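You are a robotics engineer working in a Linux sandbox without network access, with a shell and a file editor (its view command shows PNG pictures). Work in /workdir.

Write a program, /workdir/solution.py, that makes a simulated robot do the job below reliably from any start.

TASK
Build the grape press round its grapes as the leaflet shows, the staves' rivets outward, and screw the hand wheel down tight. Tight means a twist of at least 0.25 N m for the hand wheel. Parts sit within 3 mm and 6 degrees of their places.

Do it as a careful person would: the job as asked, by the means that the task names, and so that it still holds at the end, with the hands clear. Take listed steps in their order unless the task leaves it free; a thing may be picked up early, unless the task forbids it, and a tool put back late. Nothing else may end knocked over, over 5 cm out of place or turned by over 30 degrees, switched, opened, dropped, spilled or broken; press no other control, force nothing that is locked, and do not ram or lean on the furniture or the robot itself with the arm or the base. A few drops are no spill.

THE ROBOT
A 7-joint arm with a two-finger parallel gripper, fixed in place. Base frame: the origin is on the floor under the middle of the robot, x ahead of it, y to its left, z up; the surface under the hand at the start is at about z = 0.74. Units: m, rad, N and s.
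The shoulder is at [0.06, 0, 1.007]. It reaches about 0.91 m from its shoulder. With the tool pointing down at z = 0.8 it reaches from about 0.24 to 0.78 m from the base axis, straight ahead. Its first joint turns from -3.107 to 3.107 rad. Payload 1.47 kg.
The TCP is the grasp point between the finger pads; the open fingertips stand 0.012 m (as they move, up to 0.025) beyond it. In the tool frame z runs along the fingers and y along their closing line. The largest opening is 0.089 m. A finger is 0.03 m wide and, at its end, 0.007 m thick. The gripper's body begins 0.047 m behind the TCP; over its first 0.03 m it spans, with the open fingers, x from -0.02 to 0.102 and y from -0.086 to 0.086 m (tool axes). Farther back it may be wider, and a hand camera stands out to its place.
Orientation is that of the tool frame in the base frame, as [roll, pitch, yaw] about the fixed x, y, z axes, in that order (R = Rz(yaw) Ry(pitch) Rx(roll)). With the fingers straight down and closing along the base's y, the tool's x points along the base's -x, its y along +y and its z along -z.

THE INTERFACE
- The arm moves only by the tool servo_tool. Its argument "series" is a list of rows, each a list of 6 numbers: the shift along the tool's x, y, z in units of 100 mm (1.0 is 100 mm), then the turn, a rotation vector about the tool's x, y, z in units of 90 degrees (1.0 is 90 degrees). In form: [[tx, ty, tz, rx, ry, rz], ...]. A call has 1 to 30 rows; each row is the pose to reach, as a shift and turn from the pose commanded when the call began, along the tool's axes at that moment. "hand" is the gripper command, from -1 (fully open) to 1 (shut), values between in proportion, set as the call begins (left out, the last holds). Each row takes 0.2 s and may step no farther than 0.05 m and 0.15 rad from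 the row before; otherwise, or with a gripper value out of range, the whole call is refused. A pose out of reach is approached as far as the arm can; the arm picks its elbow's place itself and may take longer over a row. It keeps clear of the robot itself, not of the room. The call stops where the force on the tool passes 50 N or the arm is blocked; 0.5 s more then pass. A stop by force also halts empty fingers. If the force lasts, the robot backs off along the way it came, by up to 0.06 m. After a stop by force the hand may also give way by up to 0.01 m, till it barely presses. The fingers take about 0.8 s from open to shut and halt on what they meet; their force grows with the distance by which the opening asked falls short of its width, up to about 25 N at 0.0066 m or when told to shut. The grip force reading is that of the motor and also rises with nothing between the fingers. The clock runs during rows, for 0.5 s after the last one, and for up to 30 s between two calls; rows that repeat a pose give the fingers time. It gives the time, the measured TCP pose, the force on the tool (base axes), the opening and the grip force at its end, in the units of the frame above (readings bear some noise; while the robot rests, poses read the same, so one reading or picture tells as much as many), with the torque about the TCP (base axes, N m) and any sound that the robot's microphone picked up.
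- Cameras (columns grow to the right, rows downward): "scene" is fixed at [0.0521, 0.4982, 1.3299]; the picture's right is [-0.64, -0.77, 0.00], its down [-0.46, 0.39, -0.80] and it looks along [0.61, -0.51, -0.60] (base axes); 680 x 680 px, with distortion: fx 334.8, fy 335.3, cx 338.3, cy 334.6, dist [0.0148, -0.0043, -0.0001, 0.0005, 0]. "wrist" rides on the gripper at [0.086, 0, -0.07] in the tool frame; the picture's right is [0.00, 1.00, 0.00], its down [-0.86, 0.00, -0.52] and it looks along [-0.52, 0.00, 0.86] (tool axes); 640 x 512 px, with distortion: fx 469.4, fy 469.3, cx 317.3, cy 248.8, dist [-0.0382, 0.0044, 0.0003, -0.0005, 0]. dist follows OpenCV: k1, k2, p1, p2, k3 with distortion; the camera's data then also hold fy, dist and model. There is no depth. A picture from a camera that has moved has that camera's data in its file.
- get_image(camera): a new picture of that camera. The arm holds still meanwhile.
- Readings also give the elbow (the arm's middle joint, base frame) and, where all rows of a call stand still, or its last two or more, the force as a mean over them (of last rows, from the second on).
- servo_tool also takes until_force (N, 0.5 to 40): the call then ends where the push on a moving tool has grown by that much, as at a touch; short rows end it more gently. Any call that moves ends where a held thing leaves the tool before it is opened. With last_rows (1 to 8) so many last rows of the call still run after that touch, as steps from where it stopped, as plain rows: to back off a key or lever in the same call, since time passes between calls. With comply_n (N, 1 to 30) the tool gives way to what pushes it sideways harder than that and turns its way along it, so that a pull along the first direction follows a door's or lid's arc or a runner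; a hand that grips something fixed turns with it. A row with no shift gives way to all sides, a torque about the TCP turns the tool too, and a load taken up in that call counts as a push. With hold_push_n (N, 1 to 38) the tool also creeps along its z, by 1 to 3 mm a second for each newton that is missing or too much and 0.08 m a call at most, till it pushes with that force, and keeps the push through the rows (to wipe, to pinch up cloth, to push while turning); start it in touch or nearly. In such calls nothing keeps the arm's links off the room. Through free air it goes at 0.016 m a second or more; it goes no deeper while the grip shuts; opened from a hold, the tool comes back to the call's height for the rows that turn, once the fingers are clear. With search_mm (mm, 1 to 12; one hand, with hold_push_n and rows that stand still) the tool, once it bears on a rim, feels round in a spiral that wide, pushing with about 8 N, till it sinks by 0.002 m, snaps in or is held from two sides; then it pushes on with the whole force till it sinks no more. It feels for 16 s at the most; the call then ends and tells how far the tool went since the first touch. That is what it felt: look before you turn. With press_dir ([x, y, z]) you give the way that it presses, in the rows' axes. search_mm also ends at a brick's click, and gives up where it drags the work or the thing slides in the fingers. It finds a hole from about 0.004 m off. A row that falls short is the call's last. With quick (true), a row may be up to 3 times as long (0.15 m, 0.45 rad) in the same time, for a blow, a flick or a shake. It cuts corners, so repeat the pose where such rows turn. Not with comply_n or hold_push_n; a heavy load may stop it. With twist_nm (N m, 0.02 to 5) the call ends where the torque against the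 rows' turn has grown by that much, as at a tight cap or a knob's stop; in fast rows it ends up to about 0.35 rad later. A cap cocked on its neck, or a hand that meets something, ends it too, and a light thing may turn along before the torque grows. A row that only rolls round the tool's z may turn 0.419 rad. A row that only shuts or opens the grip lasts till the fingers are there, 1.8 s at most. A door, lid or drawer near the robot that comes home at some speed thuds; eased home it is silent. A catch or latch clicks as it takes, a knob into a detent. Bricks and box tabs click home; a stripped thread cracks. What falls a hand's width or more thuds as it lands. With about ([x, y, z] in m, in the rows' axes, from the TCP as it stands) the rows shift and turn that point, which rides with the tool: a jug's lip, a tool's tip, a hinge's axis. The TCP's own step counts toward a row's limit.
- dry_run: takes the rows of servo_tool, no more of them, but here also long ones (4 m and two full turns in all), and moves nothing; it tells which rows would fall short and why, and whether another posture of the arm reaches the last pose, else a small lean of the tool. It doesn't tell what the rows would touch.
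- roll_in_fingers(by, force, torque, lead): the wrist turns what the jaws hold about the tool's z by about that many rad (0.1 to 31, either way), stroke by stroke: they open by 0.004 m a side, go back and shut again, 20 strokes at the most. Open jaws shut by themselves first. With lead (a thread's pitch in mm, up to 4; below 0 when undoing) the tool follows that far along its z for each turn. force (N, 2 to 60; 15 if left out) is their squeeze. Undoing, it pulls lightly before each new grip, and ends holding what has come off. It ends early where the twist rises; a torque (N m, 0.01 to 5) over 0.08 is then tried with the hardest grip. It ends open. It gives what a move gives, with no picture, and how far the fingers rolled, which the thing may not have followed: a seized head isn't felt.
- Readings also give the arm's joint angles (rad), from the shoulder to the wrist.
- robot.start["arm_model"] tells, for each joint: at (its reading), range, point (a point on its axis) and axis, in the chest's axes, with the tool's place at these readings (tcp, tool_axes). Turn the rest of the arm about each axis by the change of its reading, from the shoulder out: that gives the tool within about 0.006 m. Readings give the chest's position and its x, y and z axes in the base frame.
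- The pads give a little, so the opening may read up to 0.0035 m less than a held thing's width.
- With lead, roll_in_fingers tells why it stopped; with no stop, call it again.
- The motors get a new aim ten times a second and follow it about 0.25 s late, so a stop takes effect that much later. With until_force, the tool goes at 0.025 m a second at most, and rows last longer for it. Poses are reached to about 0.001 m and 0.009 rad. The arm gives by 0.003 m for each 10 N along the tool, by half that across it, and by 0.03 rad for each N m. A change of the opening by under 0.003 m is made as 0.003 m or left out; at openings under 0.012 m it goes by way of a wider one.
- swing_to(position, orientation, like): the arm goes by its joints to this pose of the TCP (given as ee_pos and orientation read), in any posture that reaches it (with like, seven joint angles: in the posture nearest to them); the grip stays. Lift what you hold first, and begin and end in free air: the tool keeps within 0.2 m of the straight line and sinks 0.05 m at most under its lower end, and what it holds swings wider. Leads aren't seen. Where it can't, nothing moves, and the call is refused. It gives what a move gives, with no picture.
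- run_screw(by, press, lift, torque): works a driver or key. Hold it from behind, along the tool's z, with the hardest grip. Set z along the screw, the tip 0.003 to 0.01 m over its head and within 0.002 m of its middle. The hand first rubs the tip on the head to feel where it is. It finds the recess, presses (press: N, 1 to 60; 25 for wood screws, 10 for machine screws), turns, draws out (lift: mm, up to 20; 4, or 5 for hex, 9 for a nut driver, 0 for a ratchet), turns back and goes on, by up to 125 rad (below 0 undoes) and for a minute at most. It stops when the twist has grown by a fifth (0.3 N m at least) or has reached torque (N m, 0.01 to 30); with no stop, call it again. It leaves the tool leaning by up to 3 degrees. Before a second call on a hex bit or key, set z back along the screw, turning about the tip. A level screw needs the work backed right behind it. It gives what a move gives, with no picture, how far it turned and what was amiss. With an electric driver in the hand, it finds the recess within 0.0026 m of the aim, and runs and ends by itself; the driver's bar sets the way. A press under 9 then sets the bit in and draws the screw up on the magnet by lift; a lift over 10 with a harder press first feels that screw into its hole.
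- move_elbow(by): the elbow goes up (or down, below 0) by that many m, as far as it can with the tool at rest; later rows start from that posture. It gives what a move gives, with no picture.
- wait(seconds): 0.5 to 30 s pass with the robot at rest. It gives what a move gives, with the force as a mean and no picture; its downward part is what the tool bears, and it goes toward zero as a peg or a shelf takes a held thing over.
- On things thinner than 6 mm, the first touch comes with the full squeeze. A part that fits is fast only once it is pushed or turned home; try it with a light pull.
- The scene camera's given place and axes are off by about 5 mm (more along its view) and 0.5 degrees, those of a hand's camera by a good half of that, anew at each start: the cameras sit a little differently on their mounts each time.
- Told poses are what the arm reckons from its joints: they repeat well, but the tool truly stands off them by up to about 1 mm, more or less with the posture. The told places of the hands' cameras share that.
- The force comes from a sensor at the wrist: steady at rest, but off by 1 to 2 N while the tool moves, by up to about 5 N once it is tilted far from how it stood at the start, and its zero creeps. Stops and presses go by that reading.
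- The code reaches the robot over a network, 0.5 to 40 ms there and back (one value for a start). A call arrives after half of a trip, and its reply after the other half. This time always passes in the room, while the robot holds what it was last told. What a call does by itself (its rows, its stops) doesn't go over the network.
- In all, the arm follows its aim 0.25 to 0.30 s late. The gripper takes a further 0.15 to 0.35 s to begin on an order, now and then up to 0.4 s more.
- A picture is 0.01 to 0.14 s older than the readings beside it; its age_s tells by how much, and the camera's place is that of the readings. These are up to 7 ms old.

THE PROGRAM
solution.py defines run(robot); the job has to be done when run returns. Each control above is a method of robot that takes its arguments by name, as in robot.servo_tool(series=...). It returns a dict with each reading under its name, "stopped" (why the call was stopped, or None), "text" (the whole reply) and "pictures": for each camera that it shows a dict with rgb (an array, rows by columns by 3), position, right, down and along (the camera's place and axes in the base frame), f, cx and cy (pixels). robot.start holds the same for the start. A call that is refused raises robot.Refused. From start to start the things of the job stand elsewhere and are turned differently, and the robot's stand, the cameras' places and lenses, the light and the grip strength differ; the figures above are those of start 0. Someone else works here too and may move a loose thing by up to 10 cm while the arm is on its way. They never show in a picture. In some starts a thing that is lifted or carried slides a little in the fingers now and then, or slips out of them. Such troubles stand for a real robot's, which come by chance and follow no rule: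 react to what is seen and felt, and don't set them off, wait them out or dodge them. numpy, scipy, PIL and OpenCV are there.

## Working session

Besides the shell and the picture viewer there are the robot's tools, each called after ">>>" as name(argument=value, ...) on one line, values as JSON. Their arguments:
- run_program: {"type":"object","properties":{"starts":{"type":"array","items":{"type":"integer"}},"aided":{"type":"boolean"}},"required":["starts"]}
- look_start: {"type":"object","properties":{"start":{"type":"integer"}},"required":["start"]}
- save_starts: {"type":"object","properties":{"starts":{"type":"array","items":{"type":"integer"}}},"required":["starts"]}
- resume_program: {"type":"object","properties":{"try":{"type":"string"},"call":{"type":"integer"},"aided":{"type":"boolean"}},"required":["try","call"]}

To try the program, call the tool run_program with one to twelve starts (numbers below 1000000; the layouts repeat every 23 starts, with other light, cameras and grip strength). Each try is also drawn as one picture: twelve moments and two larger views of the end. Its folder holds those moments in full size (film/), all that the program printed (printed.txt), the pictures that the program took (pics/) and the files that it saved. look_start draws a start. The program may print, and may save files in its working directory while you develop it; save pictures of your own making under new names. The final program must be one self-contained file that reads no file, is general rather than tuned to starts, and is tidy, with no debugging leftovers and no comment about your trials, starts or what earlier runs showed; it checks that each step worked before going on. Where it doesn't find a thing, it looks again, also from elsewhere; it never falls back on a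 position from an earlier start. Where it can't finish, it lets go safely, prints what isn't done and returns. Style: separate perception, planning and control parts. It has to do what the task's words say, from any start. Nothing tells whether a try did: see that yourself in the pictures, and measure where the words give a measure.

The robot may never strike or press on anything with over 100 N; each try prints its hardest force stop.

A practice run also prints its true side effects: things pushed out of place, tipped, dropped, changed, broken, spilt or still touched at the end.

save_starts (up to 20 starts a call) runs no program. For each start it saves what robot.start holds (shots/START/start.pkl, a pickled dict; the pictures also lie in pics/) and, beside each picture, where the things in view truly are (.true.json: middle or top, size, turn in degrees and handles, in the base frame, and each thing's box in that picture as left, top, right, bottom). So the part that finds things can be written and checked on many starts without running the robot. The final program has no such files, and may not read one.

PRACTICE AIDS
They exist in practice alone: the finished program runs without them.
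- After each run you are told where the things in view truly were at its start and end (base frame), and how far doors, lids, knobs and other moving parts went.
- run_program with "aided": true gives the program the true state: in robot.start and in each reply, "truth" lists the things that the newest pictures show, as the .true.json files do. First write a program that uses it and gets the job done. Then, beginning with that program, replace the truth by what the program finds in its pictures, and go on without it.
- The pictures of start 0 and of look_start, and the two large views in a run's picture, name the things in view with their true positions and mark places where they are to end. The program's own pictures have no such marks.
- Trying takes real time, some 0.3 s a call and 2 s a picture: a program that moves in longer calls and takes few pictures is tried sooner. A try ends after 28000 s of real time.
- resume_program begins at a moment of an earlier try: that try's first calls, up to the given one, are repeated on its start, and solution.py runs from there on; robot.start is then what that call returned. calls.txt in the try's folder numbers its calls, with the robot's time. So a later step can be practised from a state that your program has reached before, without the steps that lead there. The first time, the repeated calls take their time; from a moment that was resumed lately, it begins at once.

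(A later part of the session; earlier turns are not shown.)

```bash
cd /workdir && ls -la . src && wc -l src/* && cat build.sh
```

```text
.:
total 380
drwxr-xr-x  9 agent agent  4096 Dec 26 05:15 .
drwxr-xr-x 22 root  root   4096 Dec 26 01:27 ..
drwxr-xr-x  2 agent agent  4096 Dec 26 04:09 __pycache__
-rwxr-xr-x  1 agent agent   204 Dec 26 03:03 build.sh
-rw-r--r--  1 agent agent  1921 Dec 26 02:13 collect.py
-rw-r--r--  1 agent agent   302 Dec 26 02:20 data.py
-rw-r--r--  1 agent agent  3439 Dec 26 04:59 dbg.py
-rw-r--r--  1 agent agent   382 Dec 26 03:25 ed.py
-rw-r--r--  1 agent agent   903 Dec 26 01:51 exp2head.py
-rw-r--r--  1 agent agent   292 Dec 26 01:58 exp3head.py
-rw-r--r--  1 agent agent  3880 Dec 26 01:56 explib.py
-rw-r--r--  1 agent agent  1059 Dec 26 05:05 fallen.py
-rw-r--r--  1 agent agent 91064 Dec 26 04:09 final.py
-rw-r--r--  1 agent agent   459 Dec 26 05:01 ih2.py
-rw-r--r--  1 agent agent   801 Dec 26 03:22 inhand.py
-rwxr-xr-x  1 agent agent   411 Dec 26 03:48 lg.sh
-rw-r--r--  1 agent agent   967 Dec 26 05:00 lifts.py
-rw-r--r--  1 agent agent   176 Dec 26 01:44 m0.npy
-rw-r--r--  1 agent agent  3723 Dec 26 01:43 meas.py
-rw-r--r--  1 agent agent   963 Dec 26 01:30 mont.py
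-rw-r--r--  1 agent agent  1005 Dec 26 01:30 mont2.py
-rw-r--r--  1 agent agent  1419 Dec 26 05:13 off.py
drwxr-xr-x  2 agent agent  4096 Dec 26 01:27 pics
-rw-r--r--  1 agent agent   780 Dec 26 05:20 q.py
drwxr-xr-x 55 agent agent  4096 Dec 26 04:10 runs
drwxr-xr-x 25 agent agent  4096 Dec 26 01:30 shots
-rw-r--r--  1 agent agent   610 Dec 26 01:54 show.py
-rw-r--r--  1 agent agent 94404 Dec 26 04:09 solution.py
drwxr-xr-x  2 agent agent  4096 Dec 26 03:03 src
drwxr-xr-x  3 agent agent  4096 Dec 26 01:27 start0
-rw-r--r--  1 agent agent   901 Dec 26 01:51 start0model.py
-rw-r--r--  1 agent agent  1465 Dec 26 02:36 t2.py
-rw-r--r--  1 agent agent   469 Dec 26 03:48 t3.py
-rw-r--r--  1 agent agent   611 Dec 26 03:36 t4.py
-rw-r--r--  1 agent agent   838 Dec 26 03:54 t5.py
-rw-r--r--  1 agent agent   305 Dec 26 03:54 t5s.py
-rw-r--r--  1 agent agent  1368 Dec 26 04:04 t6.py
-rw-r--r--  1 agent agent  1630 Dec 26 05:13 t7.py
-rw-r--r--  1 agent agent   982 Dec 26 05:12 t7s.py
-rw-r--r--  1 agent agent  1491 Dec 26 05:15 t8.py
-rw-r--r--  1 agent agent  1909 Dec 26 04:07 t_plan.py
-rw-r--r--  1 agent agent  1802 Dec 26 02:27 t_survey.py
drwxr-xr-x  2 agent agent  4096 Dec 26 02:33 v
-rw-r--r--  1 agent agent   434 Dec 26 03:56 v1.py
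-rw-r--r--  1 agent agent   696 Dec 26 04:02 v2.py
-rw-r--r--  1 agent agent   716 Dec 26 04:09 v3.py
-rw-r--r--  1 agent agent  1624 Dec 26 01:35 vt.py
-rw-r--r--  1 agent agent   180 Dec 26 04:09 x_wheel.py

src:
total 116
drwxr-xr-x 2 agent agent  4096 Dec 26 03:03 .
drwxr-xr-x 9 agent agent  4096 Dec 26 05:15 ..
-rw-r--r-- 1 agent agent  8151 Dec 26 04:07 a_geometry.py
-rw-r--r-- 1 agent agent 13265 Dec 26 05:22 b_parts.py
-rw-r--r-- 1 agent agent 27479 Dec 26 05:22 c_perception.py
-rw-r--r-- 1 agent agent  4997 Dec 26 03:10 d_kinematics.py
-rw-r--r-- 1 agent agent 19501 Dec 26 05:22 e_planning.py
-rw-r--r-- 1 agent agent  3918 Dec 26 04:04 f_control.py
-rw-r--r-- 1 agent agent 10766 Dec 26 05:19 g_scout.py
-rw-r--r-- 1 agent agent 10541 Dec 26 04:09 h_job.py
  226 src/a_geometry.py
  304 src/b_parts.py
  527 src/c_perception.py
  119 src/d_kinematics.py
  380 src/e_planning.py
  105 src/f_control.py
  222 src/g_scout.py
  230 src/h_job.py
 2113 total
#!/bin/bash
cd /workdir; cat src/[a-h]_*.py > final.py
if [ "$1" = final ]; then cp final.py solution.py; else cat final.py dbg.py $1 > solution.py; fi
python3 -m py_compile solution.py && wc -l final.py
```

```bash
cd /workdir && cat src/a_*.py src/b_*.py
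```

```text
"""Builds the grape press: staves, hoop, half plates, blocks, washer and hand wheel."""
from dataclasses import dataclass, replace
from functools import cached_property, lru_cache
from itertools import islice, product

import cv2
import numpy as np
from scipy import ndimage
from scipy.spatial import ConvexHull
from scipy.spatial.transform import Rotation

MM = 0.001
X, Y, UP = np.eye(3)


# ======================================================================================
# Geometry
# ======================================================================================

def turn(vector):
    return Rotation.from_rotvec(vector).as_matrix()


def turn_vector(matrix):
    return Rotation.from_matrix(matrix).as_rotvec()


def wrap(angle, period=2 * np.pi):
    return (angle + period / 2) % period - period / 2


def heading(angle):
    return np.array([np.cos(angle), np.sin(angle), 0.0])


def unit(vectors):
    return vectors / np.maximum(np.linalg.norm(vectors, axis=-1, keepdims=True), 1e-12)


class Pose:
    """A rigid transform: axes R (as columns) and origin p."""

    def __init__(self, p=(0, 0, 0), R=None):
        self.p = np.array(p, float)
        self.R = np.eye(3) if R is None else np.array(R, float)

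    @staticmethod
    def flat(x, y, z, yaw=0.0):
        return Pose((x, y, z), turn(UP * yaw))

    @staticmethod
    def twist(six):
        return Pose(six[:3], turn(six[3:]))

    def __mul__(self, other):
        return Pose(self.R @ other.p + self.p, self.R @ other.R)

    def __call__(self, points):
        return np.asarray(points, float) @ self.R.T + self.p

    def inverse(self):
        return Pose(-self.R.T @ self.p, self.R.T)

    def shifted(self, shift):
        return Pose(self.p + shift, self.R)

    def raised(self, height):
        return self.shifted(UP * height)

    @property
    def yaw(self):
        return float(np.arctan2(self.R[1, 0], self.R[0, 0]))

    @property
    def tilt(self):
        return float(np.arccos(min(1.0, abs(self.R[2, 2]))))


def nudged(pose, pivot, six):
    """The pose, shifted and turned about a pivot along the axes of the outer frame."""
    return Pose(pivot) * Pose.twist(six) * Pose(-pivot) * pose


def between(start, goal, share):
    return Pose(start.p + (goal.p - start.p) * share,
                turn(turn_vector(goal.R @ start.R.T) * share) @ start.R)


def near(pose, other, distance, angle):
    return (np.linalg.norm(pose.p - other.p) < distance
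            and np.linalg.norm(turn_vector(pose.R @ other.R.T)) < angle)


def circle(radius, count=36, centre=(0, 0), phase=0.0):
    angles = phase + np.arange(count) * 2 * np.pi / count
    return np.column_stack([np.cos(angles), np.sin(angles)]) * radius + centre


def rectangle(x0, x1, y0, y1):
    return np.array([[x0, y0], [x1, y0], [x1, y1], [x0, y1]], float)


def turned(outline, angle):
    return outline @ turn(UP * angle)[:2, :2].T


def level(outline, z):
    return np.column_stack([outline, np.full(len(outline), z)])


class Solid:
    """A convex body, given by its corners."""

    def __init__(self, corners, colour=None):
        hull = ConvexHull(corners)
        _, first = np.unique(hull.equations.round(5), axis=0, return_index=True)
        self.corners = np.asarray(corners, float)[hull.vertices]
        self.planes = hull.equations[first]
        self.colour = colour

    def distance(self, points):
        """Distance to the farthest face plane; negative inside."""
        return (self.planes[:, :3] @ np.atleast_2d(points).T + self.planes[:, 3:]).max(axis=0)

    def hides(self, points, eye, margin):
        """Whether the sight lines from eye to points cross the body, grown by margin."""
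        at_eye = self.planes[:, :3] @ eye + self.planes[:, 3] - margin
        slope = (points - eye) @ self.planes[:, :3].T
        crossing = -at_eye / np.where(np.abs(slope) < 1e-12, 1e-12, slope)
        enter = np.where(slope < 0, crossing, 0.0).max(axis=1)
        leave = np.where(slope >= 0, crossing, 1.0).min(axis=1)
        return enter < np.minimum(leave, 1.0)


class Shape:
    """A thing in its own frame: coloured convex bodies, and points along its edges.

    Its measures are given in millimetres and kept in metres. What is added takes the colour
    that is set at the time, and covers what was added before when seen from above."""

    def __init__(self, colour=None):
        self.colour = colour
        self.solids = []
        self.edges = np.zeros((0, 4, 3))      # point, direction, normals of the two faces
        self.edge_colours = np.zeros(0, object)

    def add_edge(self, a, b, normal_a, normal_b, spacing=3):
        a, b = np.array(a) * MM, np.array(b) * MM
        count = max(1, int(np.linalg.norm(b - a) / (spacing * MM)))
        rows = [[a + (b - a) * (k + 0.5) / count, unit(b - a), normal_a, normal_b]
                for k in range(count)]
        self.edges = np.concatenate([self.edges, np.array(rows, float)])
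        self.edge_colours = np.append(self.edge_colours, [self.colour] * count)

    def add_rim(self, outline, z, facing=1, spacing=3):
        """The edge of a level face; the outline runs anticlockwise round the material."""
        for a, b in zip(outline, np.roll(outline, -1, axis=0)):
            self.add_edge([*a, z], [*b, z], UP * facing, unit(np.cross([*(b - a), 0], UP)), spacing)

    def add_walls(self, outline, z0, z1):
        """The two rims of an upright wall and the edges between them."""
        self.add_rim(outline, z1)
        self.add_rim(outline, z0, facing=-1)
        steps = np.roll(outline, -1, axis=0) - outline
        normals = unit(np.column_stack([steps[:, 1], -steps[:, 0], np.zeros(len(steps))]))
        for k, corner in enumerate(outline):
            if np.cross(normals[k - 1], normals[k])[2] > 0:
                self.add_edge([*corner, z0], [*corner, z1], normals[k - 1], normals[k])

    def add_hull(self, *corners):
        self.solids.append(Solid(np.vstack(corners) * MM, self.colour))

    def add_body(self, outline, z0, z1):
        self.add_hull(level(outline, z0), level(outline, z1))

    def add_prism(self, outline, z0, z1):
        self.add_body(outline, z0, z1)
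        self.add_walls(outline, z0, z1)

    def add_shape(self, other, pose):
        edges = other.edges @ pose.R.T
        edges[:, 0] += pose.p
        self.edges = np.concatenate([self.edges, edges])
        self.edge_colours = np.append(self.edge_colours, other.edge_colours)
        self.solids += [Solid(pose(solid.corners), solid.colour) for solid in other.solids]

    @cached_property
    def corners(self):
        return np.vstack([solid.corners for solid in self.solids])

    @cached_property
    def middle(self):
        return (self.corners.min(axis=0) + self.corners.max(axis=0)) / 2

    @cached_property
    def half_size(self):
        return np.ptp(self.corners, axis=0) / 2

    @cached_property
    def radius(self):
        return float(np.linalg.norm(self.corners - self.middle, axis=1).max())

    @lru_cache(maxsize=None)
    def surface(self, spacing):
        """Points all over the bodies' faces."""
        points = []
        for solid in self.solids:
            for a, b, c in solid.corners[ConvexHull(solid.corners).simplices]:
                count = int(np.linalg.norm([b - a, c - b, a - c], axis=1).max() / spacing) + 1
                u, v = np.array(np.triu_indices(count + 1))[..., None] / count
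                points.append(a + u * (b - a) + (1 - v) * (c - a))
        points = np.vstack(points)
        _, first = np.unique(np.round(points / spacing), axis=0, return_index=True)
        return np.vstack([self.corners, points[first]])

    @cached_property
    def core(self):
        """Points spread through the inside."""
        points = self.middle + self.half_size * np.random.default_rng(0).uniform(-1, 1, (20000, 3))
        return points[self.distance(points) < -1.2 * MM][:240]

    def hides(self, points, eye, margin):
        return np.any([solid.hides(points, eye, margin) for solid in self.solids], axis=0)

    def distance(self, points):
        return np.min([solid.distance(points) for solid in self.solids], axis=0)


# ======================================================================================
# The parts, their places in the leaflet, and the gripper
# ======================================================================================

TABLE = 0.74
FULL_OPENING = 88.7 * MM
SOCKETS = [Pose((*heading(k * np.pi / 6)[:2] * 69 * MM, 36 * MM), turn(UP * k * np.pi / 6))
           for k in range(12)]
RACK_SLOTS = tuple(Pose((x * MM, y * MM, 12 * MM)) for y in (-29, 29) for x in (-50, 0, 50))


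def press_shape():
    """The base with its grapes; the spout points along -x."""
    shape = Shape("red")
    for angle in (0, 2 * np.pi / 3, -2 * np.pi / 3):
        shape.add_body(turned(rectangle(85, 118, -12, 12), angle), 0, 5)
    shape.add_body(rectangle(-135, -100, -5, 5), 20, 35)
    shape.add_hull(level(circle(95), 20), level(circle(108), 40), level(circle(108), 50.6))
    shape.add_rim(circle(108.1, 120), 50.6)
    shape.colour = "ivory"
    ring = circle(81 / np.cos(np.pi / 12), 12, phase=np.pi / 12)
    shape.add_body(ring, 40, 58.8)
    shape.add_rim(ring, 58.8)
    shape.colour = "purple"
    shape.add_body(circle(55, 18), 58.8, 105.5)
    shape.colour = "steel"
    shape.add_body(circle(6, 12), 105.5, 198)
    return shape


def stave_shape():
    """The rivet is on the +x side, under the shoulder."""
    shape = Shape("oak")
    body, neck = rectangle(-7, 7, -13, 13), rectangle(-7, 2.5, -11.5, 11.5)
    top = rectangle(-7, -1.5, -11, 11)
    shape.add_body(body, 0, 80)
    shape.add_hull(level(neck, 78), level(neck, 101), level(top, 110))
    shape.add_rim(body, 0, facing=-1, spacing=1.5)
    shape.add_rim(top, 110, spacing=3)
    for side in (-1, 1):
        flank = np.array([0, side, 0])
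        for x, y, z0, z1 in ((-7, 13, 0, 80), (7, 13, 0, 80), (-7, 11.5, 81, 110), (2.5, 11.5, 81, 101)):
            shape.add_edge((x, y * side, z0), (x, y * side, z1), X * np.sign(x), flank, spacing=5)
        shape.add_edge((2.5, 11.5 * side, 101), (-1.5, 11 * side, 110), (0.91, -2 * side, 0.41), flank, spacing=0.4)
    return shape


def rack_shape(slots=()):
    """A rack with staves in the given slots."""
    shape = Shape("dark wood")
    shape.add_prism(rectangle(-71, 71, -51, 51), 0, 12)
    for slot in RACK_SLOTS:
        shape.add_body(rectangle(-12.5, 12.5, -18.5, 18.5) + slot.p[:2] / MM, 12, 27)
    for slot in slots:
        shape.add_shape(STAVE.shape, slot)
    return shape


def on_board(outline, depth):
    """Points of the leaflet's board, which leans back along +x."""
    across, up = outline.T
    return np.column_stack([up * 0.5 + depth * 0.866, -across, up * 0.866 - depth * 0.5])


def leaflet_shape():
    shape, board = Shape(), rectangle(-210, 210, 0, 300)
    shape.add_body(rectangle(0, 190, -210, 210), 0, 4)
    shape.add_hull(on_board(board, 0), on_board(board, 4), on_board(board[2:], 4) * (1, 1, 0))
    return shape


def prints_shape():
    """The two lower rows of the leaflet's pictures."""
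    shape = Shape("print")
    patches = [circle(28, 12, (x, 50)) for x in (-100, 100)]
    patches += [rectangle(x - 33, x + 33, 100, 127) for x in (-150, -50, 50, 150)]
    for patch in patches:
        shape.add_hull(on_board(patch, 0), on_board(patch, 1))
    return shape


def hoop_shape():
    """The lugs lie along x."""
    shape = Shape("red")
    outer, inner = circle(77.7, 24), circle(73.7, 24)
    for k in range(24):
        shape.add_body(np.vstack([outer[[k - 1, k]], inner[[k - 1, k]]]), 0, 16)
    for z, facing in ((16, 1), (0, -1)):
        shape.add_rim(circle(77.5, 96), z, facing)
        shape.add_rim(circle(73.5, 96)[::-1], z, facing)
    for angle in (0, np.pi):
        shape.add_prism(turned(rectangle(76, 96, -7, 7), angle), 0, 16)
    return shape


def plate_shape():
    """The straight edge lies along y, the knob on +x."""
    shape = Shape("pale wood")
    angles = np.linspace(-1.55, 1.55, 31)
    bow = np.column_stack([np.cos(angles), np.sin(angles)]) * 59.5
    notch = np.array([[1.2, 8.4], [8.6, 8.4], [8.6, -8.4], [1.2, -8.4]])
    shape.add_body(np.vstack([bow[16:], notch[:2]])[2:], 0, 16)
    shape.add_body(np.vstack([bow[:15], notch[2:]])[np.r_[:13, 15, 16]], 0, 16)
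    shape.add_body(np.vstack([bow[2:-2], notch[1:3]]), 0, 16)
    shape.add_walls(np.vstack([bow, notch]), 0, 16)
    shape.add_body(circle(8, 12, (32, 0)), 16, 37)
    return shape


def plain_shape(colour, outline, height, hole=0):
    shape = Shape(colour)
    shape.add_prism(outline, 0, height)
    if hole:
        shape.add_rim(circle(hole, 16)[::-1], height)
        shape.add_rim(circle(hole, 16)[::-1], 0, facing=-1)
    return shape


def wheel_shape():
    """Six lobes round a hub."""
    shape = Shape("red")
    radii = 25.45 + 2 * np.cos(np.arange(48) * np.pi / 4)[:, None]
    side, top = circle(1, 48) * radii, circle(1, 48) * (radii - 1.75)
    bars = [np.r_[k - 2:k + 3, k + 22:k + 27] for k in (0, 8, 16)]
    for corners in bars + [np.arange(4, 48, 8)]:
        shape.add_hull(level(side[corners], 8.3), level(side[corners], 20.5), level(top[corners], 23))
    shape.add_body(circle(14, 12), 0, 24)
    shape.add_rim(side, 8.3, facing=-1)
    shape.add_rim(side, 20.5)
    shape.add_rim(top, 23)
    shape.add_rim(circle(6.3, 24)[::-1], 24)
    return shape


class Pinch:
    """Where the pads can take a part (millimetres): their lowest point and their closing line.

    It serves while the part's axis `up` points upward: to build the part in, to set it aside
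    or to shove it."""

    def __init__(self, point, closing, width, up=UP, cost=0.0, skews=(0,),
                 uses=("build", "aside", "shove")):
        self.pose = Pose(np.array(point) * MM, np.column_stack([np.cross(closing, up), closing, up]))
        self.width, self.cost, self.skews, self.uses = width * MM, cost, skews, uses


def round_pinches(point, width, cost=0.0):
    return [Pinch(point, heading(k * np.pi / 12), width, cost=cost) for k in range(12)]


class Kind:
    """A sort of thing. It is the same after each of `folds` turns about its z axis, and after
    each of `rolls` turns about its x axis. It may also be laid down with one of `ups` upward."""

    def __init__(self, name, shape, folds, pinches=(), rolls=1, ups=(), colours=None):
        self.name, self.shape, self.folds, self.pinches = name, shape, folds, pinches
        self.rolls, self.ups, self.colours = rolls, ups, colours or [shape.colour]

    def rolled(self, pose, turning):
        """The pose after a turn about the thing's own middle and axes."""
        return pose * nudged(Pose(), self.shape.middle, np.r_[0, 0, 0, turning])

    def right_side_up(self, pose):
        return max((self.rolled(pose, X * k * 2 * np.pi / self.rolls) for k in range(self.rolls)),
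                   key=lambda same: same.R[2, 2])

    def settled(self, pose):
        """The nearest pose in which it rests flat on the table."""
        up = max((*pose.R.T, *-pose.R.T), key=lambda axis: axis[2])
        pose = nudged(pose, pose(self.shape.middle), np.r_[0, 0, 0, np.cross(up, UP)])
        return pose.raised(TABLE - pose(self.shape.corners)[:, 2].min())

    def resting(self, up):
        """The pose in which it rests over the origin with that axis upward."""
        axes = turn(np.cross(up, UP) * np.pi / 2)
        return Pose(UP * (np.abs(up) @ self.shape.half_size) - axes @ self.shape.middle, axes)


SKEWS = (0, 0.35, -0.35, 0.7, -0.7)       # a block turns to the pads as they close

PRESS = Kind("press", press_shape(), 1, colours=["red", "purple"])
LEAFLET = Kind("leaflet", leaflet_shape(), 1)
PRINTS = Kind("leaflet's pictures", prints_shape(), 1)
RACK = Kind("rack", rack_shape(), 2)
STAVE = Kind("stave", stave_shape(), 1,
             [Pinch((-2.25, 0, 85), X, 9.5), Pinch((-2.25, 0, 91), X, 9.5, cost=0.6)]
             + [Pinch((0, 0, z), closing, width, up, cost=1.0, uses=["aside"])
                for closing, width in ((X, 14), (Y, 26))
                for z, up in ((62, UP), (35, UP), (48, -UP), (22, -UP))]
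             + [Pinch(UP * z - up * depth, closing, width, up, cost=abs(z - 62) / 40, uses=["aside"])
                for z in (62, 48, 76, 30, 14)
                for closing, width, depth, ups in ((Y, 26, 4.5, (X, -X)), (X, 14, 5, (Y, -Y)))
                for up in ups],
             ups=(X, -X, Y, -Y))
HOOP = Kind("hoop", hoop_shape(), 2,
            [Pinch(heading(angle) * 74.7 + UP * 2.5, heading(angle), 5.5)
             for angle in np.radians([*range(30, 151, 15), *range(210, 331, 15)])]
            + [Pinch((x, 0, 3), Y, 14, uses=["shove"]) for x in (-94, 94)], rolls=2)
PLATE = Kind("half plate", plate_shape(), 1,
             round_pinches((32, 0, 19), 16) + round_pinches((32, 0, 24), 16, cost=0.5))
BLOCK = Kind("dark block", plain_shape("dark wood", rectangle(-44, 44, -12, 12), 24), 2,
             [Pinch((0, 0, 4), Y, 24, skews=SKEWS)]
             + [Pinch((x, 0, 12.3), Y, 24, cost=0.5) for x in (-28.3, 28.3)]
             + [Pinch((x, 0, 22), Y, 24, uses=["shove"]) for x in (-24, 24)], rolls=4)
BRIDGE = Kind("cross block", plain_shape("pale wood", rectangle(-42, 42, -18, 18), 22, 7.5), 2,
              [Pinch((0, 0, 4), Y, 36, skews=SKEWS)]
              + [Pinch((x, 0, 4), Y, 36, cost=1.0) for x in (-20, 20)], rolls=2)
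WASHER = Kind("washer", plain_shape("brass", circle(17.2, 32), 15, 6.8), 24,
              round_pinches((0, 0, 3), 34), rolls=2)
WHEEL = Kind("hand wheel", wheel_shape(), 6, round_pinches((0, 0, 3), 52))


@lru_cache(maxsize=None)
def stocked_rack(slots):
    return Kind("rack", rack_shape(slots), 1, colours=["dark wood", "oak"])


@dataclass
class Step:
    """A step of the leaflet: parts of one kind and their places in the press's frame."""
    kind: Kind
    places: list
    entry: float = 0.0        # height over its place at which the part meets what guides it
    drop: float = 0.0         # how far it may sink by itself once it is let go
    lean: float = 1.0         # how far the tool may lean as it sets the part
    tipped: bool = False      # whether its far end is set down first
    lead_in: float = 0.0      # how far along its x it keeps aside as it enters
    slack: float = 2.2 * MM   # how far off its place it may be seen
    spins: bool = False       # whether any turn about its axis will do


def on_axis(z, yaw=0.0, x=0):
    return Pose.flat(x * MM, 0, z * MM, yaw)


STEPS = [
    Step(STAVE, SOCKETS, entry=23 * MM, drop=12 * MM, lean=0.4, slack=5 * MM),
    Step(HOOP, [on_axis(116, np.pi / 2)], entry=30 * MM, drop=33 * MM, lean=0.25, slack=3.2 * MM),
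    Step(PLATE, [on_axis(105.5, side * np.pi / 2) for side in (1, -1)], entry=41 * MM,
         lead_in=-2 * MM, slack=2.8 * MM),
    Step(BLOCK, [on_axis(121.5, np.pi / 2, x) for x in (25, -25)], drop=15 * MM, lean=0.25,
         tipped=True),
    Step(BRIDGE, [on_axis(145.5)], entry=52.5 * MM, lean=0.55, slack=3.2 * MM),
    Step(WASHER, [on_axis(167.5)], entry=30.5 * MM, lean=0.55, slack=3.2 * MM, spins=True),
    Step(WHEEL, [on_axis(182.5)], entry=15.5 * MM, lean=0.01, slack=3.2 * MM, spins=True),
]


class Thing:
    """One thing in the room. A stave in its rack knows the rack and its slot there."""

    def __init__(self, kind, pose, rack=None, slot=None):
        self.kind, self.pose, self.rack, self.slot = kind, pose, rack, slot
        self.place = None         # its place in the press, once it is there
        self.failed_holds = []

    @property
    def shape(self):
        return self.kind.shape

    @property
    def middle(self):
        return self.pose(self.shape.middle)


def fingertip(opening):
    """How far the fingertips stand beyond the TCP; the fingers swing on links."""
    return np.sqrt((55 * MM) ** 2 - (opening / 2 - 9 * MM) ** 2) - 30 * MM


@lru_cache(maxsize=None)
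def finger_shape(opening_mm):
    """Both fingers in the tool frame."""
    shape, half, tip = Shape(), opening_mm / 2, fingertip(opening_mm * MM) / MM
    for side in (-1, 1):
        def section(thickness, z):
            return level(rectangle(-15, 15, side * half, side * (half + thickness)), z)
        shape.add_hull(section(7, tip), section(7, tip - 20))
        shape.add_hull(section(7, tip - 12), section(14, tip - 22), section(20, tip - 38),
                       section(20, tip - 61))
    return shape


@lru_cache(maxsize=None)
def gripper_points(opening_mm):
    """Points all over the fingers, their links, the body and the camera, in the tool frame."""
    body, half, tip = Shape(), opening_mm / 2, fingertip(opening_mm * MM) / MM
    for side in (-1, 1):
        body.add_hull(level(rectangle(-15, 15, side * half, side * (half + 20)), tip - 38),
                      level(rectangle(-15, 15, side * half, side * (half + 42)), tip - 61),
                      level(rectangle(-15, 15, side * 10, side * max(half + 30, 48)), -77))
    body.add_body(rectangle(-20, 20, -45, 45), -77, -47)
    body.add_body(rectangle(20, 102, -25, 25), -100, -47)
    body.add_body(rectangle(-42, 42, -55, 55), -150, -77)
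    return np.vstack([finger_shape(opening_mm).surface(3 * MM), body.surface(8 * MM)])


@lru_cache(maxsize=500)
def bounds(shape, pose):
    """The lower and upper corners of an upright box round the shape."""
    corners = pose(shape.corners)
    return corners.min(axis=0), corners.max(axis=0)
```

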